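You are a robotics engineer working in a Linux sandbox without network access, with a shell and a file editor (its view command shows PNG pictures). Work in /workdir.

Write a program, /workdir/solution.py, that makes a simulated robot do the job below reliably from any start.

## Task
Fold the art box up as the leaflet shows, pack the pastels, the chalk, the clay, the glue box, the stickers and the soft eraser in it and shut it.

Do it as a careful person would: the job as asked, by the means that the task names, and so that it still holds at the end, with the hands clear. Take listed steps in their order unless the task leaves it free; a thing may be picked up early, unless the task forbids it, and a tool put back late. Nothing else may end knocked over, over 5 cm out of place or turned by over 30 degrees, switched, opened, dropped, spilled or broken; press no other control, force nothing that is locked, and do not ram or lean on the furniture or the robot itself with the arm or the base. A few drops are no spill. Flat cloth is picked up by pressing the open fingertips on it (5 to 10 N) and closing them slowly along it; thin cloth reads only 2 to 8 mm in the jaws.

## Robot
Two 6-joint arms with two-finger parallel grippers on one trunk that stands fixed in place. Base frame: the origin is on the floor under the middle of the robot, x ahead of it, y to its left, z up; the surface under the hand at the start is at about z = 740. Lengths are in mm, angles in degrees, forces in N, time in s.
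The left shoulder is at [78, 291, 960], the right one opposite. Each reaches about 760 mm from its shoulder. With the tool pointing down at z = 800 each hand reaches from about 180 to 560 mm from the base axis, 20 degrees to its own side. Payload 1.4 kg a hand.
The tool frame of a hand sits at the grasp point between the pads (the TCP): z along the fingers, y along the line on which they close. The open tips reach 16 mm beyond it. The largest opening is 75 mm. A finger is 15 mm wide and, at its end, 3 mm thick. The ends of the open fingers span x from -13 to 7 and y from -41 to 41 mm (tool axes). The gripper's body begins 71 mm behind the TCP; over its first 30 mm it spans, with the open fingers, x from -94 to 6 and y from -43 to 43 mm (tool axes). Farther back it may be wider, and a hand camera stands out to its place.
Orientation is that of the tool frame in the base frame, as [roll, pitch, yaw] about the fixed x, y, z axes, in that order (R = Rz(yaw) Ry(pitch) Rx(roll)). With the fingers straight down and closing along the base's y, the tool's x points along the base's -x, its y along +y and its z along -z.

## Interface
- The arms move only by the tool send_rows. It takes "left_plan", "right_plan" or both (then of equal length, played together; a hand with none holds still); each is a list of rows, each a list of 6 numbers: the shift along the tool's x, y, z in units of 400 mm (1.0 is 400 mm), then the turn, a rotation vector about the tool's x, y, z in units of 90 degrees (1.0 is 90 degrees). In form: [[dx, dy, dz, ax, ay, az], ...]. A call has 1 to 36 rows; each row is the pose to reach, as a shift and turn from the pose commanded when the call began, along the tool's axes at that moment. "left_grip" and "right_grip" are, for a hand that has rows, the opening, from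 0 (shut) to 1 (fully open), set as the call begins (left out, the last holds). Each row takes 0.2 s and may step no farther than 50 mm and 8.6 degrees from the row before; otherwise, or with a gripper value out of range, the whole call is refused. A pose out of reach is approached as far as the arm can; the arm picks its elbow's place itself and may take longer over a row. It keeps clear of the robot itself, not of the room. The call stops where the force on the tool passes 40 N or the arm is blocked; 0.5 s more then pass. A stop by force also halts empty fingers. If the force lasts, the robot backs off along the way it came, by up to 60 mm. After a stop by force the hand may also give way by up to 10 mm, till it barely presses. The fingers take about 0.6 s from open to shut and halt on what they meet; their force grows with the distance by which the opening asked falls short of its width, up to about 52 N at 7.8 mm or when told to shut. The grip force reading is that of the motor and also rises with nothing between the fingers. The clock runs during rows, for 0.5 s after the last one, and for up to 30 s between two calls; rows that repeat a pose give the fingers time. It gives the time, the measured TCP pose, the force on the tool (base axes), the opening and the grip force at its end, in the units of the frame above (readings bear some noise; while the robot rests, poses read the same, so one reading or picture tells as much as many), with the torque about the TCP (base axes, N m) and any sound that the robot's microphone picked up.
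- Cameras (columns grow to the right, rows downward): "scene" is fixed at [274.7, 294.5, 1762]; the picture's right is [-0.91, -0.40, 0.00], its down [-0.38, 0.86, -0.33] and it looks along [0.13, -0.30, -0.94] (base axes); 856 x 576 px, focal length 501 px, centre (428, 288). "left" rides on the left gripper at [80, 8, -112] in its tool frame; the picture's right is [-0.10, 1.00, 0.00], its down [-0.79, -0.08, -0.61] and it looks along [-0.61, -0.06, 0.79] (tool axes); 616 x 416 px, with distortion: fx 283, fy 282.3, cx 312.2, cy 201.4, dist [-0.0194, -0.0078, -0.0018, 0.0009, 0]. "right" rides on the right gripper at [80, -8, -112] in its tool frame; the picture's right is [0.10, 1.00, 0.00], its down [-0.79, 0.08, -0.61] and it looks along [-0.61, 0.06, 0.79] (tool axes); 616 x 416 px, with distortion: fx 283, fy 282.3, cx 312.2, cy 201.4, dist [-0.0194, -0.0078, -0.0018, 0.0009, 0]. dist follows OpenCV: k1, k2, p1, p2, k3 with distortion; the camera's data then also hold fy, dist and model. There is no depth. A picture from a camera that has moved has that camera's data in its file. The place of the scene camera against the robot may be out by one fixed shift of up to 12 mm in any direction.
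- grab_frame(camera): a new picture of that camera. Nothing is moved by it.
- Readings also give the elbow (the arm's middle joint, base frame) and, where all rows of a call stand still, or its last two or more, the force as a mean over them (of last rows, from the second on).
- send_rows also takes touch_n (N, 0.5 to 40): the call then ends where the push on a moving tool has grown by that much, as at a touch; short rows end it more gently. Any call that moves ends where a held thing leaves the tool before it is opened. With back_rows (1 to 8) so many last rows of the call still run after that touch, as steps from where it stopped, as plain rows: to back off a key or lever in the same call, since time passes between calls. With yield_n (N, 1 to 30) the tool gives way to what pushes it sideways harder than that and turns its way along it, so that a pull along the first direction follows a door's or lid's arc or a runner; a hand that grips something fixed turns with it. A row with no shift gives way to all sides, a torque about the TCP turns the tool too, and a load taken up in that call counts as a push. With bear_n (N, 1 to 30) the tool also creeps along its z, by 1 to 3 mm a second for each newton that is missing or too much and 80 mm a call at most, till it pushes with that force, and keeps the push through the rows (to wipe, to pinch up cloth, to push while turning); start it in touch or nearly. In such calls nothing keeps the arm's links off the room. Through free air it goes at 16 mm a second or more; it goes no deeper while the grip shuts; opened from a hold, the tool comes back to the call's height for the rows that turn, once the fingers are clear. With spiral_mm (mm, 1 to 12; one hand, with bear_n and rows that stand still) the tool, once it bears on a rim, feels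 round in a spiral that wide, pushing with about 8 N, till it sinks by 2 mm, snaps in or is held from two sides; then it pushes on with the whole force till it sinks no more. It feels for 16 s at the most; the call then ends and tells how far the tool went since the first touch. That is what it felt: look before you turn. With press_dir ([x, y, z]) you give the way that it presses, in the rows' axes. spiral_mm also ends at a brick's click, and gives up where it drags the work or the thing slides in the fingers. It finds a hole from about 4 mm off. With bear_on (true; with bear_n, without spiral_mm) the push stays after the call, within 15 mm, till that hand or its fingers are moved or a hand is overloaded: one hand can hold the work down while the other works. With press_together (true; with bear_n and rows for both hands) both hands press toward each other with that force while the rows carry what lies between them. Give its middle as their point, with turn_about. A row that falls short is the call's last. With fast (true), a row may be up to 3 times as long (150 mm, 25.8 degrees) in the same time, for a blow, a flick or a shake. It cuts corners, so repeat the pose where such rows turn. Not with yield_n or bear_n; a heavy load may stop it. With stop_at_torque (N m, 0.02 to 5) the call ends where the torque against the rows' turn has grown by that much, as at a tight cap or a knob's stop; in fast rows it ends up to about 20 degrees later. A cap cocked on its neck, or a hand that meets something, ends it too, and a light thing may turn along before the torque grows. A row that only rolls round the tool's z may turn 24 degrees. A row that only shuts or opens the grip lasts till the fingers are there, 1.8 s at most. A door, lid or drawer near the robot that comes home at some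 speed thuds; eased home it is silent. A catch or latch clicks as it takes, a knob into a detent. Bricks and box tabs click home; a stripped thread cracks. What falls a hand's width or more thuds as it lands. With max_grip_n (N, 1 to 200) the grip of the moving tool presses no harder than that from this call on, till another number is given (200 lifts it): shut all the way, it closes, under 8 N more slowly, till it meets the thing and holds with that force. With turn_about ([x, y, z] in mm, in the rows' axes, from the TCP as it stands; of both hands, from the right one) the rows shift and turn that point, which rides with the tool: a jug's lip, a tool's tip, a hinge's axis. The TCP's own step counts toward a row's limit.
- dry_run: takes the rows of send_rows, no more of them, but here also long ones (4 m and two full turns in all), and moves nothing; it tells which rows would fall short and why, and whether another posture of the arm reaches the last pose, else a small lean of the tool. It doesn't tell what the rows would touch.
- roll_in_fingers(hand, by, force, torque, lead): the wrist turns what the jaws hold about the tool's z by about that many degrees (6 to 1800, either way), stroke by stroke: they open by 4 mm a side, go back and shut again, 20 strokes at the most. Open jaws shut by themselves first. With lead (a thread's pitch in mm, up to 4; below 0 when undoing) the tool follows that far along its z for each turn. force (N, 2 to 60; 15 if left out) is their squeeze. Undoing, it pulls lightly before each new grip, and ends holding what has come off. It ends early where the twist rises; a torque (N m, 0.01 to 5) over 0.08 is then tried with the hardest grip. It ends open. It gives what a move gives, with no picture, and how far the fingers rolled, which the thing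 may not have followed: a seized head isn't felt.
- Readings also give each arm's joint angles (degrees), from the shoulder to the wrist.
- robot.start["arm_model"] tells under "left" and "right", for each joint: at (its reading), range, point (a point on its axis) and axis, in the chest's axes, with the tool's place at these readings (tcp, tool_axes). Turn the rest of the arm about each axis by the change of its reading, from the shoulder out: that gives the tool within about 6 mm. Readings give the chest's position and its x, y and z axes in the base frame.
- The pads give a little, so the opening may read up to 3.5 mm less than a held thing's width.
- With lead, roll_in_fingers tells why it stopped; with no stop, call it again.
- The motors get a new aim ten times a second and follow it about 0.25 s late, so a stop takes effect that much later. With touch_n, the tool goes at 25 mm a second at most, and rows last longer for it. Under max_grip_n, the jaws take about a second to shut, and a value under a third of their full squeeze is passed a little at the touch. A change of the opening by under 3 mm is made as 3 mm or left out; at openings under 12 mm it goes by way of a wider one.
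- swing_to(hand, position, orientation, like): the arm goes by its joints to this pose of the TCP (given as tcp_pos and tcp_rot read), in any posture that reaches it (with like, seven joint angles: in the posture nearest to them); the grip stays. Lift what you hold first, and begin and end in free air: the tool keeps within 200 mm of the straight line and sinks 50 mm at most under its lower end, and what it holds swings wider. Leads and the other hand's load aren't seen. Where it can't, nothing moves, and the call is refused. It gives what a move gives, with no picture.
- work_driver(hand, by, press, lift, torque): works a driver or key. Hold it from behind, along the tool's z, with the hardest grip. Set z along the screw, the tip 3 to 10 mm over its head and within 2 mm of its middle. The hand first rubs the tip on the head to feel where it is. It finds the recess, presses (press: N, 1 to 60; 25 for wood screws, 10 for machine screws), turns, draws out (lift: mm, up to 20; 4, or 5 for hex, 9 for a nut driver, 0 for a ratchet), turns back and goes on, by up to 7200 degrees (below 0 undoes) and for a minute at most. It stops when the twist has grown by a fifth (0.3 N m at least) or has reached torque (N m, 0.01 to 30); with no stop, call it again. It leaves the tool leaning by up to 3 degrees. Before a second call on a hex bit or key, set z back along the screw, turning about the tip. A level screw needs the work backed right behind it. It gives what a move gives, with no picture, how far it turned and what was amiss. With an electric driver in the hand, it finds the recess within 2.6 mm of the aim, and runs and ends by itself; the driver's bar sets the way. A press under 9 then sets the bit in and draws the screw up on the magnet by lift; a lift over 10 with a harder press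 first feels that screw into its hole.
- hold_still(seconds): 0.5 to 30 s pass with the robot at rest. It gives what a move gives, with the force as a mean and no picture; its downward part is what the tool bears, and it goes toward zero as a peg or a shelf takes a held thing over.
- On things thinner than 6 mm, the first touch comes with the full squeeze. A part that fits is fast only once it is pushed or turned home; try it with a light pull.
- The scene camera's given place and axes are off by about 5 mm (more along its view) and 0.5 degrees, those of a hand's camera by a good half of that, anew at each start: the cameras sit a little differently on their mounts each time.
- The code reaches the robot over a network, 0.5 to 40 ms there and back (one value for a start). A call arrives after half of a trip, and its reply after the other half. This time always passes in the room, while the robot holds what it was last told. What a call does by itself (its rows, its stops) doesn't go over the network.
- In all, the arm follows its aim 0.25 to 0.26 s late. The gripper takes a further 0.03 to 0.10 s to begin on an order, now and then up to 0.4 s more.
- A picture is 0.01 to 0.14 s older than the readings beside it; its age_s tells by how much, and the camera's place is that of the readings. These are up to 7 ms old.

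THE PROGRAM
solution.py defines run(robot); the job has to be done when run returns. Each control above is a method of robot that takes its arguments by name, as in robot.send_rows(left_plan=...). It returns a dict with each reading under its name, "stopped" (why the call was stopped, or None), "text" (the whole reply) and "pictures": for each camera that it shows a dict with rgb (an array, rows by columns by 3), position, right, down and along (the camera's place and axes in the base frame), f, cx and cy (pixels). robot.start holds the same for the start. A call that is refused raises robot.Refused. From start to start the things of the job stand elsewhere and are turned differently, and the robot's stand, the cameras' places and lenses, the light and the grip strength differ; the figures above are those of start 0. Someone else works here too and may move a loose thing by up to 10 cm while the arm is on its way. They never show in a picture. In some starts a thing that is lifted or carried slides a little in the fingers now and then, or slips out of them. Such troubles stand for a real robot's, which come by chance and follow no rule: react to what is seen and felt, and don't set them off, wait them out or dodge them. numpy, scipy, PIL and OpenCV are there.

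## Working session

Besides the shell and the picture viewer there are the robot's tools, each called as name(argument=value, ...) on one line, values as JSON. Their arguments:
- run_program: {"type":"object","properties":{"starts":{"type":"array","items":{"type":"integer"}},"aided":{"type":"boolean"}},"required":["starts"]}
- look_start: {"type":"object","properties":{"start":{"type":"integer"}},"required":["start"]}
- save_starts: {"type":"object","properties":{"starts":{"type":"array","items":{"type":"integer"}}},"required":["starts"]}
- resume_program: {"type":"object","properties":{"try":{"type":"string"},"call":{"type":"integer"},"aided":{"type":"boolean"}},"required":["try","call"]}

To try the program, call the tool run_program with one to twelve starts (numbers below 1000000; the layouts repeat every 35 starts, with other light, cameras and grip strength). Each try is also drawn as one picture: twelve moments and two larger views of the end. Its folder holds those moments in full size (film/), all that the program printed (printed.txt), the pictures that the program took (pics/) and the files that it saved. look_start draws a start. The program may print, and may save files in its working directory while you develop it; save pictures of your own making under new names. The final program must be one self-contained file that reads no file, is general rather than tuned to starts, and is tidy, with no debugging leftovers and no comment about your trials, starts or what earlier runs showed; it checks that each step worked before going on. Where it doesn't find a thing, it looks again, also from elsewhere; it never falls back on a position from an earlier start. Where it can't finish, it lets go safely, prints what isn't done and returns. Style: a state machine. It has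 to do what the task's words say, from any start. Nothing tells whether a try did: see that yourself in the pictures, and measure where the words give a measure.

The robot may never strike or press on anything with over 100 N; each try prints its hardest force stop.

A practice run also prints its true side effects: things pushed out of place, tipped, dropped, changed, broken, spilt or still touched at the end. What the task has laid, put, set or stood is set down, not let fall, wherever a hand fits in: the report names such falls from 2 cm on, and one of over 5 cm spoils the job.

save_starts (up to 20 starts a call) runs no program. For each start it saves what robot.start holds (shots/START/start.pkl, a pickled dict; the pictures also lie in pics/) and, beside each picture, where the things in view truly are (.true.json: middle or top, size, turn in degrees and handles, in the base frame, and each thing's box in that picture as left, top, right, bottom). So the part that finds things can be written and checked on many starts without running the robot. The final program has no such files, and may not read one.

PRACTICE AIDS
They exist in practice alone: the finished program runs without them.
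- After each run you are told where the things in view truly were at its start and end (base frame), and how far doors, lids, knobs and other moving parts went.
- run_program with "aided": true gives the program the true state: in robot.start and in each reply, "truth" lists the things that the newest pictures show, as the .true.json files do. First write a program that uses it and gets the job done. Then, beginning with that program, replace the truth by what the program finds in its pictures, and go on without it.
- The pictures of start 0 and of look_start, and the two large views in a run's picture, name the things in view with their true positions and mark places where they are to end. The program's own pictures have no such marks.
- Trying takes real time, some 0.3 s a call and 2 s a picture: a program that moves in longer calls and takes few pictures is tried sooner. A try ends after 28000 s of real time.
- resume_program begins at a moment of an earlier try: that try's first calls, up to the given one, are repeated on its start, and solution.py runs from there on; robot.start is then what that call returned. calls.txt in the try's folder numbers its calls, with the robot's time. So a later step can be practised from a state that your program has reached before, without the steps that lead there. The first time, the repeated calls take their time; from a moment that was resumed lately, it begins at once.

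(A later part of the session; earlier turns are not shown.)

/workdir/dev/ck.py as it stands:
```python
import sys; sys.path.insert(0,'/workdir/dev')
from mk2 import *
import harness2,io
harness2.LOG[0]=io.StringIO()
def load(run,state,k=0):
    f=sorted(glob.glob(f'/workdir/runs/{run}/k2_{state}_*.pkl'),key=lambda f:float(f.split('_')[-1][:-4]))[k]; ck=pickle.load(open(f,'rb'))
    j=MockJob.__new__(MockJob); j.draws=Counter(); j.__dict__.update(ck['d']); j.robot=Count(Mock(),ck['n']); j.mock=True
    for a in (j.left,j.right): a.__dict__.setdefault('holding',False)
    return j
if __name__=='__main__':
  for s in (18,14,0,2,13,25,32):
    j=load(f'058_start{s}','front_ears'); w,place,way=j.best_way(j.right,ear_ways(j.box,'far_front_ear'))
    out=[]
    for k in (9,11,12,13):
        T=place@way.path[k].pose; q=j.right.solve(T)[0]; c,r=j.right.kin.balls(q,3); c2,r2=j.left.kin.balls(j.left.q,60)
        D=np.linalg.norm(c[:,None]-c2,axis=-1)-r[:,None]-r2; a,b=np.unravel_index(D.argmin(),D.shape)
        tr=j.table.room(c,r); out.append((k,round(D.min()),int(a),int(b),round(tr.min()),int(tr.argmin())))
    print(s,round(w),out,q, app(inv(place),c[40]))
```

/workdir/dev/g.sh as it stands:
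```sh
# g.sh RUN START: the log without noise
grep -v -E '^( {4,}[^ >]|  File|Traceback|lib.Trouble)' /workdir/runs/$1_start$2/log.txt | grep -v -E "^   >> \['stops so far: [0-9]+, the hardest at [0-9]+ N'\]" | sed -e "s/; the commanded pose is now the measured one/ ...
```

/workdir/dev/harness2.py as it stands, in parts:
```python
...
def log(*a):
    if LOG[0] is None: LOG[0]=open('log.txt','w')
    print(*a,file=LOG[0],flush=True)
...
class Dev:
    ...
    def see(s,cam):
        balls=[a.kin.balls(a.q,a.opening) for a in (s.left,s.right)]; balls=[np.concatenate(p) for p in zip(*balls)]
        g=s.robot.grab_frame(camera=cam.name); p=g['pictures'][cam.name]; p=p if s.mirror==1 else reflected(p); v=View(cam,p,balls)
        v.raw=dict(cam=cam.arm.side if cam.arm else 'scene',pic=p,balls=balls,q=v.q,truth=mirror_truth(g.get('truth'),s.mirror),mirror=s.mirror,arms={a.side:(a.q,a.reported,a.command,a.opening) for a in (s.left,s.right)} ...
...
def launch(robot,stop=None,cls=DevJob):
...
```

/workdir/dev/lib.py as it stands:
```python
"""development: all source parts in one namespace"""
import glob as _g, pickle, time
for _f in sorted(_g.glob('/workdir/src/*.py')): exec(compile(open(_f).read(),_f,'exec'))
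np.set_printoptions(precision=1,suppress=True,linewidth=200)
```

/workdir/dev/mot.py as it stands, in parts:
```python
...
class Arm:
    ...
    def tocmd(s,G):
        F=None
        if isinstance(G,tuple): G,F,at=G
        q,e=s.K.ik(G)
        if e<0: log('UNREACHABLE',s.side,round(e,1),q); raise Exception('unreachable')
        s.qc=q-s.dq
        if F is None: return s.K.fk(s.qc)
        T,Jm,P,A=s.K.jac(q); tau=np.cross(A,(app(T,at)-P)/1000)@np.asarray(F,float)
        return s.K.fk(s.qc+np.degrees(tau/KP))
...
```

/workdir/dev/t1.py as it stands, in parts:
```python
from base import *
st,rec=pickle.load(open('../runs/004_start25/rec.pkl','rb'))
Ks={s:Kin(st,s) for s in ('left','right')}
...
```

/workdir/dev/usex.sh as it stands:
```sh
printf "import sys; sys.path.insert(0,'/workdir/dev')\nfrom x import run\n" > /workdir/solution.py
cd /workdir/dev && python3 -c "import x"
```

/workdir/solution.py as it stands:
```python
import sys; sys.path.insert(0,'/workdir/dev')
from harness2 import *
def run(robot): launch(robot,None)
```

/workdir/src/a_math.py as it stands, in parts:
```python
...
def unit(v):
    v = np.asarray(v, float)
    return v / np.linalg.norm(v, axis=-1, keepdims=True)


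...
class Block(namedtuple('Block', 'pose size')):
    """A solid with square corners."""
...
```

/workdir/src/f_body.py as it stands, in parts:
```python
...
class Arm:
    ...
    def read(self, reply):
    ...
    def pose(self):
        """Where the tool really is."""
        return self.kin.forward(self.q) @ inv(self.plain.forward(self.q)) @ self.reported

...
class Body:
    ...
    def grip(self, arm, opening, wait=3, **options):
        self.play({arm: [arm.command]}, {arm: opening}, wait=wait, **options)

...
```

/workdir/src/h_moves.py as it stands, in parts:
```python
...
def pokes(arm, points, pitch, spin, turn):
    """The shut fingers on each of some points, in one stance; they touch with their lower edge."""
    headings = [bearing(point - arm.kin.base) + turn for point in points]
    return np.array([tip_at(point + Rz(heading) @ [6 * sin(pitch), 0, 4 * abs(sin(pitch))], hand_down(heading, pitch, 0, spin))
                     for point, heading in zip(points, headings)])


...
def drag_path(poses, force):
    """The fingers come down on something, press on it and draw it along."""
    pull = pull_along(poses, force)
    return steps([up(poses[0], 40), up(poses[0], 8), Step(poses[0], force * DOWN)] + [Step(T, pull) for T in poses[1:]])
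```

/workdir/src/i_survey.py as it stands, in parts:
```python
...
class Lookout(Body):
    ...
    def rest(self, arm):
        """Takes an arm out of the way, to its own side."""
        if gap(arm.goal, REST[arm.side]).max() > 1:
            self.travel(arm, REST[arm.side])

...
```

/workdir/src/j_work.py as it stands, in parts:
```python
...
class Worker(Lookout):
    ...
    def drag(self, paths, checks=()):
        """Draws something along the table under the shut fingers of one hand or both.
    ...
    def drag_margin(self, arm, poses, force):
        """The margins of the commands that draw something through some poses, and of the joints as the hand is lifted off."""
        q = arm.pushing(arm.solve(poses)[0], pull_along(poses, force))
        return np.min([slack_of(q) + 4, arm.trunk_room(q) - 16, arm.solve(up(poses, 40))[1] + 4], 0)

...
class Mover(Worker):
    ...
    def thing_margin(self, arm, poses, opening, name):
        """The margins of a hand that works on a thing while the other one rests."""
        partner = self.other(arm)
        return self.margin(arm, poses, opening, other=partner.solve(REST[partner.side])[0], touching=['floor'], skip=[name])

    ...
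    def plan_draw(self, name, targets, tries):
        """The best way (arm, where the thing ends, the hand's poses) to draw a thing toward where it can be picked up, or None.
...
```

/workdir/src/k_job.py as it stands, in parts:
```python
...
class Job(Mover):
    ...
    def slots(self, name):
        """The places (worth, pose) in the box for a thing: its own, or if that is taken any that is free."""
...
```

```bash
cd /workdir; sh dev/g.sh 075 2104 150 | grep -v "^  \(found\|pick\|at\|lifted\|put\|evidence\|OFF\)" | sed -n 3,52p; echo; sh dev/g.sh 075 2107 190 | grep -v "^  \(found\|pick\|at\|lifted\|put\|evidence\|OFF\)" | sed -n '/^== pack/,$p' | tail -n +8 | head -90
```

```text
table [ 212.1 -212.1] -45.0 [(array([ 0.7, -0.7,  0. ]), np.float64(989.9494936611666)), (array([-0.7, -0.7,  0. ]), np.float64(376.1808075912433))]
== plan_work at call 73, 113 s, cpu 24.9
work -15.6 [ 385. -162.] 0 [(398, -299, -9), (377, -154, 0)] {'chalk', 'clay'} ['clay'] 0
== drag_blank at call 93, 165 s, cpu 10.1
SNAP 0 look 0.94 [ 419. -364.] -38 err [-0.3 -0.1 -0.1] tilt 0 
drag 9 2 [ 399. -301.] -10
  poked: l tip [-69.2 112.8   1.1] err [-7.1  0.  -2.9] [ 0.7  2.  -0.4] F [-0.5  0.8  9.7] w 0.0
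  poked: r tip [  -2.2 -115.1    1. ] err [-0.9  0.9 -0.4] [ 0.1 -0.2  0. ] F [-1.2  0.4  7.4] w 0.0
  drawn: l tip [-182.4  110.4    0.5] err [ 0.6  7.1 -3.8] [0.8 0.5 1. ] F [4.3 1.9 8.4] w 0.0
  drawn: r tip [ -5.9 -50.    1.1] err [-0.6 -0.6 -0.2] [ 0.1  0.2 -0.2] F [-0.1 -3.4  7. ] w 0.0
SNAP 1 look 0.94 [ 409. -305.] -16 err [ 0.5 -0.  -0.1] tilt 0 
== drag_blank at call 109, 199 s, cpu 0.8
SNAP 2 look 0.93 [ 408. -304.] -16 err [-0.1  0.3 -0. ] tilt 0 
drag 6 2 [ 389. -215.] -6
  poked: l tip [ 61.2 177.8  -0.1] err [-8.3  3.6 -4.1] [ 1.   1.8 -0.4] F [-2.   1.  12.1] w 0.0
  poked: r tip [  -2.5 -114.3    0.8] err [ 0.2  1.5 -0.6] [0.1 0.1 0.1] F [-1.1  0.2  9.3] w 0.0
  drawn: l tip [-20.5 285.4  -0.3] err [-1.5  0.1 -3.9] [ 0.6  0.6 -0.1] F [ 3.9 -3.2  8.4] w 0.0
  drawn: r tip [-28.  -14.8   1.2] err [ 4.2 -2.6 -0. ] [-0.6 -0.4 -0.2] F [ 2.5 -3.3  8.9] w 0.0
SNAP 3 look 0.94 [ 391. -213.] -7 err [ 0.6  0.1 -0.2] tilt 0 
== drag_blank at call 128, 232 s, cpu 0.9
SNAP 4 look 0.95 [ 391. -212.] -7 err [-0.   0.4 -0.1] tilt 0 
drag 9 2 [ 377. -154.] 0
  poked: l tip [ 60.8 117.4   3.3] err [-7.5  4.1 -0.2] [ 1.   1.4 -0.1] F [-2.5  0.5 12.1] w 0.0
  poked: r tip [  -0.2 -115.2    0.4] err [ 1.1  0.1 -1. ] [-0.  -0.2  0.1] F [ 1.2 -0.4 10.3] w 0.0
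  drawn: l tip [ 26.3 189.6   3.1] err [ 0.7 -3.1  0.8] [-0.3 -0.5 -0.3] F [ 2.5 -4.8 10.4] w 0.0
  drawn: r tip [-10.4 -45.2   0.7] err [ 0.6 -2.3 -0. ] [-0.4 -0.4 -0.2] F [ 2.  -4.2 12.3] w 0.0
SNAP 5 look 0.93 [ 378. -152.] -2 err [ 0.5  0.3 -0.2] tilt 0 
== drag_blank at call 146, 261 s, cpu 0.8
SNAP 6 look 0.95 [ 378. -152.] -1 err [ 0.1 -0.2 -0. ] tilt 0 
== hook_side at call 151, 266 s, cpu 0.4
plan -1
  CLOSE left -5 [-87.8  21.4 105.7]
  CLOSE left -7 [-110.6   18.6   92.7]
  side: l tip [-106.4   16.6   98.6] err [ 4.2 -2.   5.8] [-0.6 -1.  -0.5] F [ 1.4 -1.3 -1. ] w 2.0
== carry_blank at call 167, 304 s, cpu 0.6
  landed: l tip [-98.   -2.5  32.5] err [ 5.5 -5.1 11.4] [-0.8 -1.8  0.2] F [-0.   1.   3.6] w 2.0
SNAP 7 near far 0.87 [ 381. -165.] 0 err [ 1.2  0.2 -0.2] tilt 0 far=15/18 near=55
== raise_sides at call 176, 321 s, cpu 0.5
SNAP 8 far far_front_ear 0.79 [ 375. -167.] -3 err [0.9 0.5 0.1] tilt 0 far=89 near=55/58 ffe=-35
== raise_sides at call 188, 359 s, cpu 0.6
SNAP 9 near near_front_ear 0.78 [ 375. -166.] -3 err [-0.2  1.1  0. ] tilt 0 near=84 nfe=-38
== raise_sides at call 196, 377 s, cpu 0.5
== front_ears at call 196, 377 s, cpu 0.0
plan 10
  grip: r tip [ 122.2 -122.6   36. ] err [ 1.7 -0.3  3.2] [ 0.1 -0.4  0.2] F [ 1.1 -0.6  2.1] w 2.3
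  bent: r tip [ 81.5 -51.1  36.8] err [ 3.  -3.5  2.7] [-0.4 -0.6  0.2] F [-0.3 -0.5  0.6] w 2.3
SNAP 10 far_front_ear 0.82 [ 375. -166.] -3 err [-0.   1.7  0.1] tilt 0 ffe=86
== front_ears at call 209, 403 s, cpu 0.5
plan -8 (array([ 396., -178.]), -3)
SNAP 11 look 0.80 [ 388. -176.] -3 err [0.6 1.8 0.1] tilt 0 

  CLOSE right 0 [322.9  22.9  19.2]
  drawn: r tip [318.8  23.8   8.3] err [ -4.1   0.8 -10.9] [-0.7  1.4 -0.2] F [1.7 2.5 8.7] w 0.0
  drawn: r tip [290.7 -15.1   8.5] err [ -3.2  -1.3 -10.6] [-0.6  1.4 -0.3] F [2.1 2.2 8.9] w 0.0
  drawn: r tip [246.9 -71.6   8.8] err [ -3.6  -2.6 -10.1] [-0.4  1.2 -0.4] F [0.9 2.5 9. ] w 0.0
  drawn pastels [3.5 7.2]
== pack at call 430, 801 s, cpu 3.7
SNAP 33 look 0.87 [ 423. -154.] -6 err [-0.2 -1.5  0.1] tilt 0 
draw chalk [713.  35.] [661.  65.]
  CLOSE left -1 [266.9 228.1  23.4]
  poked: l tip [263.8 229.1  19.5] err [-3.1  1.  -3.9] [0.2 1.1 0.4] F [-1.1  1.3 10. ] w 0.0
  CLOSE left -1 [257.8 232.1  23.4]
  drawn: l tip [253.7 233.2  18.7] err [-4.1  1.2 -4.7] [0.2 1.7 0.2] F [ 0.2  0.1 11.2] w 0.0
  CLOSE left -1 [239.5 240.1  23.4]
  drawn: l tip [234.8 240.3  18.8] err [-4.6  0.2 -4.6] [ 0.  2. -0.] F [ 1.6 -0.6 11.4] w 0.0
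  CLOSE left 2 [212.  252.1  23.4]
   >> ['stopped in row 3 (left hand): the force on the tool passed its limit at 40 N']
PRINT pack: an arm was stopped in row 3 (left hand): the force on the tool passed its limit at 40 N
== recover at call 446, 824 s, cpu 1.1
  CLOSE left -4 [219.5 241.5   6.7]
SNAP 34 look 0.87 [ 423. -154.] -7 err [-0.7 -1.3  0. ] tilt 0 
== pack at call 452, 832 s, cpu 0.4
SNAP 35 look 0.87 [ 423. -154.] -7 err [-0.6 -1.4  0. ] tilt 0 
draw chalk [712.  32.] [670.  75.]
  CLOSE left -1 [266.1 226.   22.9]
  poked: l tip [262.5 228.1  19.5] err [-3.6  2.1 -3.5] [0.3 1.1 0.1] F [-2.2  0.8 10.5] w 0.0
  CLOSE left -1 [258.3 232.3  22.9]
  drawn: l tip [255.8 238.9  18.1] err [-2.5  6.6 -4.8] [0.4 1.5 0.7] F [ 0.3 -0.1  9.4] w 0.0
  CLOSE left -1 [242.7 244.8  22.9]
  drawn: l tip [240.7 252.8  18.4] err [-2.   8.  -4.5] [0.6 1.3 1. ] F [ 2.  -0.9 10.2] w 0.0
  drawn: l tip [209.5 268.1  -0.6] err [ -9.8   4.6 -23.4] [1.4 3.1 0.8] F [ 5.5 -2.8  6.3] w 0.0
  CLOSE left -7 [209.5 268.2  39.4]
  drawn chalk [63.4  0.7]
draw chalk [717.  33.] [665.  63.]
  CLOSE left -1 [269.4 226.3  22.9]
  poked: l tip [266.2 227.3  19.2] err [-3.2  1.  -3.7] [0.2 0.8 0.3] F [-1.2  0.6  8.9] w 0.0
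  CLOSE left -1 [260.2 230.3  22.9]
  drawn: l tip [256.  231.9  18.1] err [-4.3  1.6 -4.9] [0.2 1.6 0.3] F [ 1.7 -0.4 11.4] w 0.0
  CLOSE left -1 [241.9 238.3  22.9]
  drawn: l tip [222.8 240.8  -1. ] err [-19.1   2.5 -23.9] [ 0.3  5.9 -0.3] F [-4.3  1.2 14. ] w 0.0
  CLOSE left -5 [222.8 240.8  39. ]
  drawn chalk [58.6  0.7]
draw chalk [715.  32.] [657.  48.]
  CLOSE left -1 [272.3 231.   22.9]
  poked: l tip [269.2 232.   19.6] err [-3.1  1.  -3.4] [0.3 1.2 0.3] F [-0.6  0.9 10.3] w 0.0
  CLOSE left -1 [262.4 232.5  22.9]
  drawn: l tip [254.4 228.3  18.2] err [-8.1 -4.2 -4.8] [-0.3  2.3 -0.8] F [ 0.8  0.8 11.9] w 0.0
  CLOSE left -1 [242.7 235.4  22.9]
   >> ['stopped in row 6 (left hand): the force on the tool passed its limit at 41 N']
PRINT pack: an arm was stopped in row 6 (left hand): the force on the tool passed its limit at 41 N
== recover at call 495, 904 s, cpu 3.4
  CLOSE left -6 [228.1 231.4   6.2]
SNAP 36 look 0.86 [ 423. -154.] -6 err [-0.6 -1.5  0.1] tilt 0 
== pack at call 501, 914 s, cpu 0.4
SNAP 37 look 0.86 [ 423. -154.] -6 err [-0.5 -1.7  0.1] tilt 0 
draw chalk [715.  32.] [663.  62.]
  CLOSE left -1 [271.8 227.9  22.7]
  poked: l tip [268.2 229.8  19. ] err [-3.7  1.9 -3.7] [0.2 1.1 0.3] F [-1.   0.8  9.6] w 0.0
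  CLOSE left -1 [262.7 231.9  22.7]
  drawn: l tip [257.8 234.   17.8] err [-4.8  2.2 -4.9] [0.1 1.9 0.2] F [ 0.5  0.4 11.6] w 0.0
  CLOSE left -1 [244.3 239.8  22.7]
   >> ['stopped in row 6 (left hand): the force on the tool passed its limit at 42 N']
PRINT pack: an arm was stopped in row 6 (left hand): the force on the tool passed its limit at 42 N
== recover at call 516, 935 s, cpu 1.1
  CLOSE left -4 [229.4 240.    6. ]
SNAP 38 look 0.87 [ 423. -154.] -6 err [-0.6 -1.3  0.1] tilt 0 
== pack at call 522, 944 s, cpu 0.4
SNAP 39 look 0.87 [ 423. -154.] -6 err [-0.7 -1.6  0.1] tilt 0 
draw chalk [716.  32.] [658.  47.]
  CLOSE left -1 [277.  231.7  22.5]
  poked: l tip [274.1 232.4  19.2] err [-2.9  0.7 -3.4] [0.4 1.  0.2] F [ 0.5 -1.1 10.5] w 0.0
  CLOSE left -1 [267.1 233.2  22.5]
  drawn: l tip [259.5 229.6  17.6] err [-7.6 -3.6 -5. ] [-0.7  2.3 -0.7] F [ 1.4  0.3 13.1] w 0.0
  CLOSE left -1 [247.3 236.1  22.5]
  drawn: l tip [227.1 233.1  -1.3] err [-20.3  -3.  -23.8] [-0.2  5.8 -0.8] F [-1.8  1.1 12.5] w 0.0
  CLOSE left -7 [227.  233.2  38.7]
  drawn chalk [62.1  0.8]
draw chalk [719.  34.] [667.  64.]
  CLOSE left -1 [275.6 229.1  22.5]
  poked: l tip [271.9 229.9  18.8] err [-3.7  0.7 -3.7] [0.3 1.2 0.3] F [-1.2 -0.1 10.1] w 0.0
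  CLOSE left -1 [266.5 233.1  22.5]
  drawn: l tip [262.4 234.3  17.8] err [-4.1  1.1 -4.8] [0.2 1.4 0.1] F [ 2.  -1.7 10.6] w 0.0
  CLOSE left -1 [248.1 241.1  22.5]
  drawn: l tip [243.2 242.5  17.7] err [-5.   1.4 -4.8] [0.1 1.8 0. ] F [ 0.4 -1.1 11.7] w 0.0
  CLOSE left 1 [220.6 253.1  22.5]
  drawn: l tip [208.1 251.8  -0.7] err [-12.5  -1.4 -23.2] [ 0.6  3.4 -0.3] F [ 4.6 -2.2  6.4] w 0.0
  CLOSE left -8 [208.1 251.9  39.3]
  drawn chalk [61.2  0.2]
draw chalk [720.  34.] [677.  76.]
  CLOSE left -1 [283.4 207.8  22.6]
  poked: l tip [277.6 211.   17.6] err [-5.8  3.2 -5.1] [0.4 2.3 0.4] F [-2.7  0.5 11.1] w 0.0
```

```bash
cd /workdir; sh dev/g.sh 075 2107 170 | grep -v "^  \(found\|pick\|at\|lifted\|put\|evidence\|OFF\|CLOSE\)" | sed -n '/^== pack at call 522/,$p' | grep -v "drawn: \|poked" | tail -n +6 | head -75; grep -h "poked\|drawn" runs/075_start21[123]*/log.txt | grep -A1 -B3 "drawn [a-z]" | cut -c1-130 | head -30
```

```text
  drawn chalk [61.2  0.2]
draw chalk [720.  34.] [677.  76.]
  drawn chalk [51.8  2.3]
draw chalk [714.  40.] [656.  55.]
  drawn chalk [61.   1.8]
draw chalk [715.  38.] [663.  68.]
   >> ['stopped in row 6 (left hand): the force on the tool passed its limit at 45 N']
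PRINT pack: an arm was stopped in row 6 (left hand): the force on the tool passed its limit at 45 N
== recover at call 592, 1072 s, cpu 8.4
SNAP 40 look 0.77 [ 420. -157.] -5 err [-1.7 -1.4  0.5] tilt 0 
== pack at call 598, 1081 s, cpu 0.4
SNAP 41 look 0.75 [ 420. -157.] -5 err [-1.7 -1.3  0.4] tilt 0 
draw chalk [714.  38.] [662.  68.]
  drawn chalk [62.7  0.8]
draw chalk [718.  39.] [676.  81.]
  drawn chalk [29.1  0.7]
draw chalk [695.  60.] [643.  30.]
  drawn chalk [2.4 4.8]
== pack at call 660, 1197 s, cpu 4.9
SNAP 42 look 0.85 [ 421. -157.] -6 err [-1.4 -1.2  0.3] tilt 0 back=18/15
draw clay [644. -71.] [620. -64.]
  drawn clay [4.8 1.5]
== pack at call 696, 1257 s, cpu 2.4
SNAP 43 look 0.87 [ 421. -157.] -6 err [-1.1 -0.6 -0. ] tilt 0 
== pack at call 716, 1286 s, cpu 1.1
SNAP 44 look 0.88 [ 421. -157.] -6 err [-0.8 -0.9  0. ] tilt 0 
draw stickers [  68. -482.] [ 196. -609.]
  route right -1
  drawn stickers [ 6.3 18.5]
== pack at call 751, 1344 s, cpu 2.6
SNAP 45 look 0.87 [ 422. -157.] -6 err [ 0.1 -0.8  0.3] tilt 0 
== lower_lid at call 751, 1344 s, cpu 0.3
  front: r tip [  2.3 -80.9  15.9] err [ 2.3  2.3 -2.1] [-0.  -0.3  0.5] F [0.1 0.6 0. ] w 8.6
plan 8 (array([ 395., -155.]), 2)
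SNAP 46 back 0.83 [ 397. -156.] 2 err [ 0.3 -0.1  0.3] tilt 0 back=15
SNAP 47 back lid 0.72 [ 396. -156.] 2 err [-0.2  1.1  0.1] tilt 0 back=93 lid=61/64 flap=79/76
== tuck_flap at call 771, 1376 s, cpu 1.0
   >> ['stopped in row 4 (right hand): the held thing left the tool']
SNAP 48 lid 0.83 [ 395. -157.] 1 err [-1.   0.7 -0.3] tilt 0 back=94/89 lid=81/87 flap=100/104
  tucked: l tip [ 0.2 -9.6 63.1] err [ -0.9  17.5 -17.4] [3.7 0.9 0.6] F [-0.2  2.1  4.3] w 0.0
== press_lid at call 777, 1383 s, cpu 0.4
  out: l tip [ 1.9 -1.9 51.4] err [ 1.7  7.8 -3.6] [1.4 0.  0.5] F [0.8 0.1 4. ] w 0.0
  pressed: l tip [ 1.7 -1.5 50.6] err [ 1.5  8.1 -4.4] [ 1.2 -0.1  0.3] F [ 0.2 -1.2  7.6] w 0.0
== check_lid at call 784, 1400 s, cpu 0.1
SNAP 49 back lid 0.96 [ 394. -159.] 1 err [-2.5 -1.6  0.1] tilt 0 back=82/88 lid=92/95 flap=90/85
PRINT check_lid: a pose is out of reach of the left arm
== recover at call 791, 1412 s, cpu 0.5
SNAP 50 back lid flap near_wing far_wing 0.89 [ 395. -159.] 1 err [-1.4 -0.9  0. ] tilt 0 back=90/88 lid=88/95 flap=65/85 fw=93/89 nw=109/90
SNAP 51 back lid flap near_wing far_wing 0.89 [ 394. -159.] 1 err [-1.8 -0.8  0.1] tilt 0 back=92/88 lid=86/95 flap=104/85 fw=93? nw=109/90
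== fold_wings at call 799, 1420 s, cpu 1.8
  front: r tip [  2.7 -81.3  47.6] err [ 2.7  1.9 29.6] [ 0.9 -0.7  0.2] F [-0.9  0.6 15. ] w 8.6
== fold_flap at call 805, 1425 s, cpu 0.0
PRINT fold_flap: the left hand cannot reach its work
== recover at call 805, 1425 s, cpu 0.7
SNAP 52 back lid flap near_wing far_wing 0.91 [ 395. -156.] 1 err [-1.  -0.3  0.1] tilt 0 back=90 lid=89/94 flap=66/85 fw=97? nw=109/90
SNAP 53 back lid flap near_wing far_wing 0.90 [ 395. -156.] 2 err [-1.7 -0.6  0.2] tilt 0 back=91/88 lid=86/94 flap=76/85 fw=96? nw=109/90
== fold_flap at call 814, 1438 s, cpu 1.9
  drawn: l tip [321.2 321.9  15. ] err [-4.5  2.3 -4.1] [-0.   1.1  0.4] F [ 2.9  0.8 10.1] w 0.0
  drawn: l tip [261.7 315.6  16.1] err [-4.2  1.5 -3. ] [-0.   1.   0.2] F [ 2.6  1.2 10.4] w 0.0
  drawn: l tip [172.8 306.2  17. ] err [-3.3  0.5 -2. ] [0.1 0.7 0.2] F [ 3.7  0.8 10.4] w 0.0
  drawn clay [2.4 2.3]
  poked: l tip [  0.6 280.1   3.4] err [ 1.  -0.9  2. ] [-0.2 -0.1  0.3] F [-0.7  0.3 11.4] w 0.0
--
  drawn: l tip [185.6 216.4  16.2] err [-8.5 -0.1 -2.5] [ 1.2  1.5 -0.3] F [-4.7 -3.3  9.9] w 0.8
  drawn: l tip [196.8 238.5  16.3] err [-4.1  3.  -2.4] [1.  1.  0.1] F [-0.7 -3.4 11. ] w 0.8
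  drawn: l tip [208.9 267.3  16.5] err [-2.   3.3 -2.2] [0.7 0.3 0.3] F [-0.4 -3.  10.5] w 0.8
  drawn clay [4.9 6.7]
  poked: l tip [209.  261.4  16.8] err [-7.3 -0.2 -2. ] [ 0.4  1.6 -0.3] F [ 1.8 -0.5 10.1] w 0.0
  drawn: l tip [209.8 268.   16.1] err [-7.4 -3.6 -2.6] [ 0.5  1.  -0.6] F [-0.6 -4.4  9.9] w 0.0
  drawn: l tip [215.  293.1  16.1] err [-3.8  1.4 -2.7] [ 0.3  0.7 -0. ] F [-0.3 -3.2 10.3] w 0.0
  drawn: l tip [220.1 323.   16.4] err [-1.2  1.3 -2.3] [0.3 0.4 0.2] F [ 0.1 -2.9 10. ] w 0.0
  drawn clay [4.6 5. ]
  poked: l tip [ -6.8 283.3   2. ] err [-7.8  4.2 -0.6] [ 0.8  1.5 -0. ] F [-0.5  0.6  8.8] w 0.0
```

```bash
cd /workdir; sed -n 1,75p src/i_survey.py | grep -n "def look(" -A32 | cut -c1-170; grep -n "def inspect" -B22 -A22 src/i_survey.py | cut -c1-170; grep -n "STANCES =" -A1 src/h_moves.py; grep -n "def hand_down" -A4 src/*.py; for d in runs/069_* runs/075_*; do awk '/^== check_lid/{f=1;next} f&&/^SNAP/{print FILENAME, $0} /^==/{f=0}' $d/log.txt; done | sed 's#runs/##; s#/log.txt SNAP##' | cut -c1-150
```

```text
57:    def look(self, doubt=ON_TABLE, earlier=(), **ranges):
58-        """Brings the box up to date from all three cameras; if its edges are not where they were, it is sought anew."""
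59-        before = self.box
60-        if doubt is not IN_HAND:
61-            self.box = self.box.but(on_table(*self.box.floor[:2, 3], yaw_of(self.box.floor)))
62-        self.views = [self.see(camera) for camera in (self.scene, self.left.camera, self.right.camera)] + list(earlier)
63-        box = track(self.box, self.views, ranges, doubt).box
64-        share = borne_out(box, self.views)
65-        if share < 0.55 and doubt is not IN_HAND:
66-            self.log('  lost', round(share, 2))
67-            for view in self.views:
68-                view.pose = view.expected()
69-            other = track(locate(self.box, self.views), self.views, ranges, 2.5 * ON_TABLE).box
70-            box = other if borne_out(other, self.views) > share + 0.1 else box
71-            if borne_out(box, self.views) < 0.35:
72-                raise Lost('the box is not where it was')
73-        self.box = box
74-        self.blocks.update({name: Block(box.floor @ inv(before.floor) @ block.pose, block.size)
75-                            for name, block in self.blocks.items() if name in THINGS and before.holds(block)})
128-    def look_at_gap(self, views):
129-        """Pictures of the part of the table within reach that the views show least of."""
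130-        points = np.dstack([GRID, np.full(GRID.shape[:2], TABLE + 10)])
131-        arms = self.left, self.right
132-        wanted = (self.table.top() & ~footprint(self.box) & (TRUNK.room(points + [0, 0, 100], 0) > 0)
133-                  & (np.minimum(*(stretch(arm, points) for arm in arms)) < 320))
134-        wanted = wanted / (1 + from_above(self.table.crop(views, self.box), [1] * len(views))[1]) ** 2
135-        middle = points.reshape(-1, 3)[cv2.GaussianBlur(wanted, (0, 0), 25 / CELL).argmax()]
136-        spots = points[(wanted > wanted.max() / 3) & (np.linalg.norm(points - middle, axis=-1) < 120)][::5]
137-        arm = min(arms, key=lambda arm: np.linalg.norm(middle - arm.kin.base))
138-
139-        def sights(view):
140-            open_to_view = TRUNK.room(np.linspace(spots, view.pose[:3, 3], 12), 5).min(0) > 0
141-            return [(spots[open_to_view & (sample(view.free, view.project(spots)[None])[0] > 0.5)], len(spots))]
142-
143-        found = []
144-        with contextlib.suppress(NoWay):
145-            for _ in range(2 * bool(len(spots))):
146-                self.travel(arm, self.vantage(arm, middle, sights, found + views[-2:], 150), OPEN)
147-                found.append(self.see(arm.camera))
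148-        return found
149-
150:    def inspect(self, arm, doubt=ON_TABLE, **ranges):
151-        """Measures some creases with the help of a free hand, from one place after another till they are seen well."""
152-        earlier, expected = [], self.box.angles
153-        for _ in range(3):
154-            self.box = self.box.but(**expected)
155-            self.face_panels(arm, ranges, earlier)
156-            self.look(doubt, earlier, **ranges)
157-            earlier.append(arm.camera.latest)
158-            evidence = [support(self.box, self.views, np.isin(NAMES, name)) for name in ranges]
159-            self.log('  evidence', np.round(evidence).tolist())
160-            if all(found > max(0.5 * count, 8) for found, count in evidence):
161-                return
162-
163-    def things(self, but=None):
164-        return [block for name, block in self.blocks.items() if name in THINGS and name != but]
165-
166-    def find_near(self, name, views, looks):
167-        """A thing that is near where it was: in these pictures or, after at least so many looks, in those of the nearer hand."""
168-        before = self.blocks[name]
169-        near = np.linalg.norm(GRID - before.pose[:2, 3], axis=-1) < 160
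170-        arm = min((self.left, self.right), key=lambda arm: gap(arm.pose, before.pose)[0])
171-        for look in range(4):
172-            if look:
294:STANCES = [(pitch, 0, 0) for pitch in (0, -15, 18, 32)] + list(itertools.product([41], (0, 90, -90), [0]))
295:ALL_STANCES = list(itertools.product((-50, -40, -30, -15, 0, 18, 32, 41, 50, 60), (0, 20, -20, 50, -50, 90, -90), (0, 25, -25, 45, -45)))
296-
src/h_moves.py:23:def hand_down(heading=0, pitch=0, roll=0, spin=0):
src/h_moves.py-24-    """Fingers down with the camera looking along heading; pitch tips them ahead and roll to the left."""
src/h_moves.py-25-    return Rz(heading) @ Ry(-pitch) @ Rx(roll) @ Rz(spin) @ FRONT_GRIP
src/h_moves.py-26-
src/h_moves.py-27-
069_start0 33 back lid 0.81 [398. -33.] 10 err [ 0.  -0.2  0.4] tilt 0 back=86 lid=94 flap=90/86
069_start12 35 back lid 0.87 [377. -42.] 10 err [ 4.1 -1.   0.3] tilt 0 back=85/88 lid=96 flap=90/85
069_start13 35 back lid 0.86 [401. -63.] 10 err [ 0.2 -0.  -0.2] tilt 0 far=87/90 back=86 lid=95 flap=90/85
069_start14 36 back lid 0.83 [372. -34.] 10 err [-0.3  0.1 -0.2] tilt 0 top=83/86 back=87 lid=94 flap=90/86
069_start15 40 back lid 0.93 [397. -64.] 10 err [ 0.5  1.1 -0.2] tilt 0 top=85/80 inner=93/99 back=88 lid=94 flap=90/85
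069_start17 38 back lid 0.86 [374. -39.] 9 err [ 0.  -1.  -0.3] tilt 0 near=95/90 top=86/79 inner=93/100 back=86 lid=94 flap=90/86 nw=92/88
069_start2 35 back lid 0.86 [374. -38.] 10 err [ 2.6 -1.1  0.1] tilt 0 top=86/78 inner=94/101 back=85/88 lid=97 flap=90/85
069_start3 38 back lid 0.83 [383. -39.] 10 err [7.4 0.1 0.1] tilt 0 back=85/88 lid=97 flap=90/85 nw=94/88
069_start6 34 back lid 0.84 [398. -89.] 9 err [ 0.8  1.  -0.1] tilt 0 top=85/78 inner=93/101 back=87 lid=93 flap=90/86
069_start8 38 back lid 0.84 [373. -40.] 9 err [-1.6 -0.1 -0.1] tilt 0 inner=94/97 back=86 lid=95 flap=90/86
075_start2107 49 back lid 0.96 [ 394. -159.] 1 err [-2.5 -1.6  0.1] tilt 0 back=82/88 lid=92/95 flap=90/85
075_start2118 36 back lid 0.86 [374. -37.] 10 err [0.5 0.9 0.1] tilt 0 top=85/77 inner=93/102 back=88 lid=91 flap=90/86 nw=93/88
075_start2120 36 back lid 0.89 [377. -65.] 10 err [ 1.8 -1.2 -0. ] tilt 0 near=93/90 top=85/81 inner=93/98 back=86 lid=96 flap=90/85
075_start2122 40 back lid 0.85 [376. -42.] 10 err [ 4.  -1.  -0.2] tilt 0 top=85/78 inner=93/101 back=85/88 lid=95 flap=90/86
075_start2125 36 back lid 0.85 [375. -85.] 10 err [-1.  -0.4 -0.1] tilt 0 near=95/90 top=83/87 back=86 lid=94 flap=90/86
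075_start2126 37 back lid 0.85 [375. -37.] 10 err [ 1.8 -0.8  0. ] tilt 0 near=93/90 top=85/80 inner=93/99 back=86 lid=96 flap=90/86
075_start2129 38 back lid 0.94 [398. -39.] 10 err [-0.8  0.6  0. ] tilt 0 near=96/90 top=85/78 inner=94/101 back=88 lid=93 flap=90/87 nw=94/88
075_start2130 39 back lid 0.89 [377. -39.] 9 err [ 1.9 -0.1 -0.2] tilt 0 top=84/77 inner=94/102 back=86 lid=95 flap=90/85
075_start2131 36 back lid 0.84 [396. -39.] 9 err [-0.4 -0.   0.1] tilt 0 top=85/77 inner=93/102 back=87 lid=94 flap=90/86
075_start2132 38 back lid 0.85 [372. -36.] 10 err [-0.1  1.1  0.1] tilt 0 inner=93/96 back=88 lid=93 flap=90/85 nw=91/88
075_start2133 37 back lid 0.83 [377. -61.] 9 err [ 3.7 -1.5  0.2] tilt 0 back=85/88 lid=96 flap=90/86
```

```bash
cd /workdir; ls runs/075_start2107/k2_pack* | sed 's/.*k2_//' | sort -t_ -k2 -n | tr '\n' ' '; cat > dev/q22.py <<'EOF'
from ck import *
def show(j,name,tries,at=None):
    if at: j.blocks[name]=Block(pose([*at,j.blocks[name].pose[2,3]],j.blocks[name].pose[:3,:3]),j.blocks[name].size)
    arm,end,poses=j.plan_draw(name,j.slots(name),tries); R=poses[0][:3,:3]; d=unit(end.pose[:3,3]-j.blocks[name].pose[:3,3])
    print(name,tries,arm.side,end.pose[:2,3].round(),'tilt',round(np.degrees(np.arccos(-R[2,2]))),'xz',R[2,0].round(2),'yz',R[2,1].round(2),'dir in tool',(d@R).round(2),'lean.dir',round(unit(R[:,2]*[1,1,0])@d,2))
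j=load('075_start2107','pack',2); show(j,'chalk',0); show(j,'chalk',1); show(j,'chalk',3)
j=load('075_start2107','pack',6); print(j.draws); show(j,'chalk',j.draws['chalk']+1,(718,39)); show(j,'chalk',j.draws['chalk']+2,(695,60))
j=load('075_start2107','pack',1); show(j,'pastels',0)
EOF
cd dev; python3 q22.py; ls ../runs/075_start2107/pics | sed -n '150,154p'; grep -n "^draw\|  drawn [a-z]" ../runs/0[67]*/log.txt | sed 's#../runs/##; s#/log.txt:[0-9]*:##' | grep -v "075_start2107\|071\|070\|072" | paste - - | cut -c1-170 | tail -22
```

```text
pack_697.10.pkl pack_732.70.pkl pack_801.20.pkl pack_832.00.pkl pack_914.40.pkl pack_943.60.pkl pack_1080.90.pkl pack_1197.00.pkl pack_1257.20.pkl pack_1285.50.pkl pack_1344.10.pkl chalk 0 left [661.  65.] tilt 60 xz -0.81 yz 0.3 dir in tool [ 0.4 -0.4 -0.8] lean.dir -0.96
chalk 1 left [671.  78.] tilt 60 xz -0.81 yz 0.3 dir in tool [ 0.5 -0.2 -0.9] lean.dir -1.0
chalk 3 left [655.  51.] tilt 60 xz -0.81 yz 0.3 dir in tool [ 0.2 -0.6 -0.7] lean.dir -0.86
Counter({'chalk': 10, 'pastels': 1})
chalk 11 left [676.  81.] tilt 60 xz -0.56 yz 0.66 dir in tool [ 0.3 -0.4 -0.9] lean.dir -1.0
chalk 12 left [643.  30.] tilt 41 xz -0.0 yz -0.66 dir in tool [ 0.8  0.5 -0.4] lean.dir -0.66
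pastels 0 right [ 673. -242.] tilt 60 xz -0.0 yz 0.87 dir in tool [-0.5 -0.4 -0.7] lean.dir -0.84
226_scene.png
227_left.json
227_left.png
228_right.json
228_right.png
069_start4  drawn glue box [ 9.1 33.9]	069_start7draw pastels [ 774. -143.] [ 675. -242.]
069_start7  drawn pastels [121.3   0.5]	069_start7draw pastels [ 759. -155.] [ 632. -282.]
069_start7  drawn pastels [6.7 9.4]	069_start7draw clay [645. -70.] [621. -63.]
069_start7  drawn clay [6.5 0.3]	069_start7draw chalk [716.  35.] [666. -51.]
069_start7  drawn chalk [82.6  4.8]	069_start7draw chalk [707.  20.] [681. 117.]
069_start7  drawn chalk [92.1  2.2]	069_start7draw chalk [704.  28.] [674.  80.]
069_start7draw chalk [705.  27.] [690.  85.]	069_start7  drawn chalk [48.7  0.3]
069_start7draw chalk [705.  39.] [668. -97.]	069_start7draw chalk [703.  37.] [673.  89.]
069_start7draw chalk [699.  25.] [669.  77.]	069_start7  drawn chalk [4.9 3. ]
073_start4draw pastels [656.  64.] [569.  14.]	073_start4  drawn pastels [0.7 9.9]
073_start7draw pastels [ 774. -143.] [ 675. -242.]	073_start7  drawn pastels [3.5 5.8]
073_start7draw pastels [ 676. -245.] [ 549. -372.]	073_start7  drawn pastels [ 3.5 14.7]
073_start7draw chalk [717.  35.] [665.  65.]	073_start7  drawn chalk [59.1  0.4]
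073_start7draw chalk [716.  36.] [673.  78.]	073_start7  drawn chalk [18.7  1.6]
073_start7draw chalk [684.  63.] [662.  75.]	073_start7  drawn chalk [3.7 0.5]
073_start7draw clay [645. -70.] [621. -64.]	073_start7  drawn clay [6.  0.8]
073_start7draw stickers [  69. -482.] [ 197. -609.]	073_start7draw stickers [  70. -482.] [ 197. -609.]
073_start7draw stickers [  69. -481.] [ 196. -608.]	073_start7draw stickers [  69. -482.] [ 197. -609.]
073_start7draw stickers [  70. -482.] [ 197. -609.]	073_start7draw stickers [  70. -482.] [ 197. -609.]
075_start2131draw clay [682. 344.] [508. 298.]	075_start2131  drawn clay [2.4 2.3]
075_start2133draw clay [620. 105.] [636. 163.]	075_start2133  drawn clay [4.9 6.7]
075_start2133draw clay [640. 160.] [640. 220.]	075_start2133  drawn clay [4.6 5. ]
```

```bash
cd /workdir/dev; cat > x.py <<'EOF'
from harness2 import *
class X(DevJob):
    def where(s,name):
        for c in (s.scene,s.right.camera):
            for t in s.see(c).raw['truth']:
                if t['name']==name: return t
    def plan_work(s):
        name,a='pastels',s.right
        s.rest(s.left); s.rest(a); s.grip(a,0); home=s.blocks[name].pose[:3,3].copy(); t=s.where(name); off=home-t['centre']
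        for st in [(60,0,0),(60,20,0),(60,50,0),(60,90,0),(50,0,0),(50,20,0),(50,50,0),(41,0,0),(41,50,0),(41,90,0),(32,0,0),(60,-50,0),(60,-90,0),(50,-90,0),(18,0,0)]:
            b=s.blocks[name]; toward=unit((a.kin.base-b.pose[:3,3])*[1,1,0])
            way=toward*(18 if (b.pose[:3,3]-home)@toward<95 else -18)
            poses=pokes(a,up(b.pose,b.size[2]/2)[:3,3]-way/2+np.linspace(0,1,4)[:,None]*way,*st)
            m=min(s.drag_margin(a,poses,9).min(),s.thing_margin(a,poses,0,name).min())
            if m<1: log('stance',st,'unreachable',round(m)); continue
            s.drag({a:drag_path(poses,9)}); u=s.where(name)
            log('stance',st,'xz',poses[0][2,0].round(2),'yz',poses[0][2,1].round(2),'moved',round(np.subtract(u['centre'],t['centre'])@unit(way)),'way',round(way@toward))
            t=u; s.blocks[name]=Block(pose(off+t['centre'],Rz(t['yaw'])),b.size)
        return None
def run(robot): launch(robot,None,X)
EOF
sh usex.sh; grep "^== plan_work" ../runs/075_start2107/log.txt | head -1
```

```text
== plan_work at call 73, 111 s, cpu 25.3
```

resume_program(try="075_start2107", call=73, aided=true)

```text
start 2107: the program ran to its end; ended at 113 s after 2 calls; force stops 0; side effects: none; picture: runs/076_start2107/film.png
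truly, at the start (base frame, mm): art box middle [358.0, -341.0, 741.0], turned -66.0 degrees; pastels middle [771.0, -144.0, 748.0], turned -113.0 degrees; art box inside top [360.0, -340.0, 743.0], turned -66.0 degrees; chalk middle [713.0, 35.0, 750.0], turned -68.0 degrees; clay middle [643.0, -70.0, 749.0], turned -38.0 degrees; glue box middle [379.0, -687.0, 750.0], turned -41.0 degrees; stickers middle [67.0, -482.0, 750.0], turned 125.0 degrees; soft eraser middle [321.0, -582.0, 748.0], turned 133.0 degrees; art box right front ear middle [307.0, -503.0, 741.0], turned to -0.0 degrees (shut 90.0, open 0.0); art box inner wall middle [200.0, -410.0, 741.0], turned to -0.0 degrees (shut 90.0, open 0.0); art box wall top middle [227.0, -399.0, 741.0], turned to -0.0 degrees (shut 90.0, open 0.0); art box front wall middle [255.0, -387.0, 741.0], turned to -0.0 degrees (shut 90.0, open 0.0); art box right side middle [410.0, -458.0, 741.0], turned to 0.0 degrees (shut 90.0, open 0.0); art box left front ear middle [204.0, -269.0, 741.0], turned to -0.0 degrees (shut 90.0, open 0.0); art box right back ear middle [513.0, -413.0, 741.0], turned to 0.0 degrees (shut 90.0, open 0.0)
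truly, at the end (base frame, mm): art box middle [358.0, -341.0, 741.0], turned -66.0 degrees; pastels middle [771.0, -144.0, 748.0], turned -113.0 degrees; art box inside top [360.0, -340.0, 743.0], turned -66.0 degrees; chalk middle [713.0, 35.0, 750.0], turned -68.0 degrees; clay middle [643.0, -70.0, 749.0], turned -38.0 degrees; glue box middle [379.0, -687.0, 750.0], turned -41.0 degrees; stickers middle [67.0, -482.0, 750.0], turned 125.0 degrees; soft eraser middle [321.0, -582.0, 748.0], turned 133.0 degrees; art box left side middle [306.0, -224.0, 741.0], turned to 0.0 degrees (shut 90.0, open 0.0); art box front wall middle [255.0, -387.0, 741.0], turned to -0.0 degrees (shut 90.0, open 0.0); art box left front ear middle [204.0, -269.0, 741.0], turned to -0.0 degrees (shut 90.0, open 0.0); art box back wall middle [462.0, -295.0, 741.0], turned to -0.0 degrees (shut 90.0, open 0.0); art box wall top middle [227.0, -399.0, 741.0], turned to -0.0 degrees (shut 90.0, open 0.0); art box left back ear middle [410.0, -178.0, 741.0], turned to 0.0 degrees (shut 90.0, open 0.0); art box inner wall middle [200.0, -410.0, 741.0], turned to -0.0 degrees (shut 90.0, open 0.0); art box right side middle [410.0, -458.0, 741.0], turned to 0.0 degrees (shut 90.0, open 0.0)
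truly, parts that move: art box right front ear turns from 90 (shut) to 0 (open) degrees: -0 at the start, -0 to -0 on the way, -0 at the end; art box inner wall turns from 90 (shut) to 0 (open) degrees: -0 at the start, -0 to -0 on the way, -0 at the end; art box wall top turns from 90 (shut) to 0 (open) degrees: -0 at the start, -0 to -0 on the way, -0 at the end; art box front wall turns from 90 (shut) to 0 (open) degrees: -0 at the start, -0 to -0 on the way, -0 at the end; art box right side turns from 90 (shut) to 0 (open) degrees: 0 at the start, 0 to 0 on the way, 0 at the end; art box left front ear turns from 90 (shut) to 0 (open) degrees: -0 at the start, -0 to -0 on the way, -0 at the end; art box right back ear turns from 90 (shut) to 0 (open) degrees: 0 at the start, 0 to 0 on the way, 0 at the end; art box left side turns from 90 (shut) to 0 (open) degrees: 0 at the start, 0 to 0 on the way, 0 at the end
```

```bash
cd /workdir; cut -c1-150 runs/076_start2107/log.txt | tail -20; cat runs/076_start2107/printed.txt | head
```

```text
resume /workdir/runs/075_start2107/k2_plan_work_111.20.pkl 111.2
stance (60, 0, 0) unreachable -13
stance (60, 20, 0) unreachable -12
stance (60, 50, 0) unreachable -10
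stance (60, 90, 0) unreachable -16
stance (50, 0, 0) unreachable -28
stance (50, 20, 0) unreachable -27
stance (50, 50, 0) unreachable -23
stance (41, 0, 0) unreachable -44
stance (41, 50, 0) unreachable -39
stance (41, 90, 0) unreachable -28
stance (32, 0, 0) unreachable -62
stance (60, -50, 0) unreachable -10
stance (60, -90, 0) unreachable -13
stance (50, -90, 0) unreachable -15
stance (18, 0, 0) unreachable -93
== None at call 74, 113 s, cpu 0.1
```

```bash
cd /workdir/dev; cat > q23.py <<'EOF'
from ck import *
ST=[(60,0),(60,20),(60,50),(60,90),(50,0),(50,20),(50,50),(41,0),(41,50),(41,90),(32,0),(60,-50),(60,-90),(50,-90)]
for n in (2120,2133,2131,2129,2118,2132):
    s=load(f'075_start{n}','plan_work',0)
    for name in ('pastels','chalk','glue box','stickers'):
        b=s.blocks[name]; a=s.left if b.pose[1,3]>0 else s.right; toward=unit((a.kin.base-b.pose[:3,3])*[1,1,0]); way=toward*18; r=''
        for st in ST:
            ms=[]
            for turn in (0,25,-25,45,-45):
                poses=pokes(a,up(b.pose,b.size[2]/2)[:3,3]-way/2+np.linspace(0,1,4)[:,None]*way,*st,turn)
                ms.append(min(s.drag_margin(a,poses,9).min(),s.thing_margin(a,poses,0,name).min()))
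            r+='X' if max(ms)>1 else '.'
        if r.count('X')>7: print(n,name,b.pose[:2,3].round(),r)
EOF
python3 q23.py
```

```text
2120 pastels [622. 240.] ..XXXXXXXXXXXX
2120 chalk [448. 325.] ..XXXXXXXXXXXX
2120 stickers [ 565. -383.] .XXXXXXXXXXXXX
2133 pastels [626. 258.] ..XXXXXXXXXXXX
2133 chalk [397. 319.] ..XXXXXXXXXXXX
2133 stickers [ 617. -517.] .XXXXXXXXXXXXX
2131 pastels [371. 260.] ..XXXXXXXXXXXX
2131 chalk [470. 390.] ..XXXXXXXXXXXX
2131 glue box [ 371. -306.] .XXXXXXXXXXX.X
2131 stickers [ 537. -365.] .XXXXXXXXXXXXX
2129 pastels [392. 412.] ..XXXXXXXXXXXX
2129 chalk [504. 343.] ..XXXXXXXXXXXX
2129 glue box [ 422. -360.] .XXXXXXXXXXX.X
2129 stickers [ 534. -351.] .XXXXXXXXXXXXX
2118 pastels [462. 502.] ..XXXXXXXXXXXX
2118 chalk [658. 327.] .XXXXXXXXXXXXX
2118 glue box [ 668. -280.] .XXXXXXXXXXXXX
2118 stickers [ 512. -236.] .XXXXXXXXXXXXX
2132 pastels [369. 456.] ..XXXXXXXXXXXX
2132 chalk [592. 517.] ..XXXXXXXXXXXX
2132 glue box [ 373. -310.] .XXXXX.X.XX...
```

```bash
cd /workdir/dev; python3 - <<'EOF'
s=open('x.py').read()
s=s.replace("name,a='pastels',s.right","name,a='glue box',s.right").replace("way=toward*(18 if (b.pose[:3,3]-home)@toward<95 else -18)","way=toward*(14 if (b.pose[:3,3]-home)@toward<35 else -14)")
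a=s.index("            poses=pokes"); b=s.index("            if m<1")
s=s[:a]+"""            P=[pokes(a,up(b.pose,b.size[2]/2)[:3,3]-way/2+np.linspace(0,1,4)[:,None]*way,*st[:2],turn) for turn in (0,25,-25,45,-45)]
            M=[min(s.drag_margin(a,p,9).min(),s.thing_margin(a,p,0,name).min(),6) for p in P]; m=max(M); poses=P[int(np.argmax(M))]
"""+s[b:]
s=s.replace("(60,0,0),(60,20,0)","(60,20,0),(60,-20,0)")
open('x.py','w').write(s)
EOF
sh usex.sh; grep "^== plan_work" ../runs/075_start2118/log.txt | head -1
```

```text
== plan_work at call 48, 75 s, cpu 23.7
```

resume_program(try="075_start2118", call=48, aided=true)

```text
start 2118: the program ran to its end; ended at 294 s after 100 calls; force stops 0; side effects: none; picture: runs/077_start2118/film.png
truly, at the start (base frame, mm): art box middle [391.0, 58.0, 741.0], turned 0.0 degrees; pastels middle [464.0, 501.0, 748.0], turned 71.0 degrees; art box inside top [391.0, 59.0, 743.0], turned 0.0 degrees; chalk middle [658.0, 325.0, 750.0], turned -161.0 degrees; clay middle [620.0, 460.0, 749.0], turned 82.0 degrees; glue box middle [668.0, -281.0, 750.0], turned -37.0 degrees; stickers middle [513.0, -237.0, 750.0], turned -68.0 degrees; soft eraser middle [329.0, -288.0, 748.0], turned -168.0 degrees; art box wall top middle [391.0, -86.0, 741.0], turned to -0.0 degrees (shut 90.0, open 0.0); art box left front ear middle [263.0, -55.0, 741.0], turned to -0.0 degrees (shut 90.0, open 0.0); art box front wall middle [391.0, -56.0, 741.0], turned to -0.0 degrees (shut 90.0, open 0.0); art box inner wall middle [391.0, -115.0, 741.0], turned to -0.0 degrees (shut 90.0, open 0.0); art box left side middle [263.0, 58.0, 741.0], turned to 0.0 degrees (shut 90.0, open 0.0); art box right front ear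 middle [519.0, -55.0, 741.0], turned to -0.0 degrees (shut 90.0, open 0.0); art box lid flap middle [391.0, 382.0, 741.0], turned to 0.0 degrees (shut 90.0, open 0.0); art box right side middle [519.0, 57.0, 741.0], turned to 0.0 degrees (shut 90.0, open 0.0)
truly, at the end (base frame, mm): art box middle [391.0, 58.0, 741.0], turned 0.0 degrees; pastels middle [464.0, 501.0, 748.0], turned 71.0 degrees; art box inside top [391.0, 59.0, 743.0], turned 0.0 degrees; chalk middle [658.0, 325.0, 750.0], turned -161.0 degrees; clay middle [620.0, 460.0, 749.0], turned 82.0 degrees; glue box middle [634.0, -282.0, 750.0], turned -37.0 degrees; stickers middle [513.0, -237.0, 750.0], turned -68.0 degrees; soft eraser middle [329.0, -288.0, 748.0], turned -168.0 degrees; art box left lid wing middle [273.0, 282.0, 741.0], turned to 0.0 degrees (shut 90.0, open 0.0); art box lid middle [391.0, 279.0, 741.0], turned to 0.0 degrees (shut 90.0, open 0.0); art box lid flap middle [391.0, 382.0, 741.0], turned to 0.0 degrees (shut 90.0, open 0.0); art box back wall middle [391.0, 171.0, 741.0], turned to -0.0 degrees (shut 90.0, open 0.0); art box right front ear middle [519.0, -55.0, 741.0], turned to -0.0 degrees (shut 90.0, open 0.0); art box left back ear middle [263.0, 170.0, 741.0], turned to 0.0 degrees (shut 90.0, open 0.0); art box right lid wing middle [509.0, 282.0, 741.0], turned to 0.0 degrees (shut 90.0, open 0.0); art box inner wall middle [391.0, -115.0, 741.0], turned to -0.0 degrees (shut 90.0, open 0.0)
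truly, parts that move: art box wall top turns from 90 (shut) to 0 (open) degrees: -0 at the start, -0 to -0 on the way, -0 at the end; art box left front ear turns from 90 (shut) to 0 (open) degrees: -0 at the start, -0 to -0 on the way, -0 at the end; art box front wall turns from 90 (shut) to 0 (open) degrees: -0 at the start, -0 to -0 on the way, -0 at the end; art box inner wall turns from 90 (shut) to 0 (open) degrees: -0 at the start, -0 to -0 on the way, -0 at the end; art box left side turns from 90 (shut) to 0 (open) degrees: 0 at the start, 0 to 0 on the way, 0 at the end; art box right front ear turns from 90 (shut) to 0 (open) degrees: -0 at the start, -0 to -0 on the way, -0 at the end; art box lid flap turns from 90 (shut) to 0 (open) degrees: 0 at the start, 0 to 0 on the way, 0 at the end; art box right side turns from 90 (shut) to 0 (open) degrees: 0 at the start, 0 to 0 on the way, 0 at the end
```

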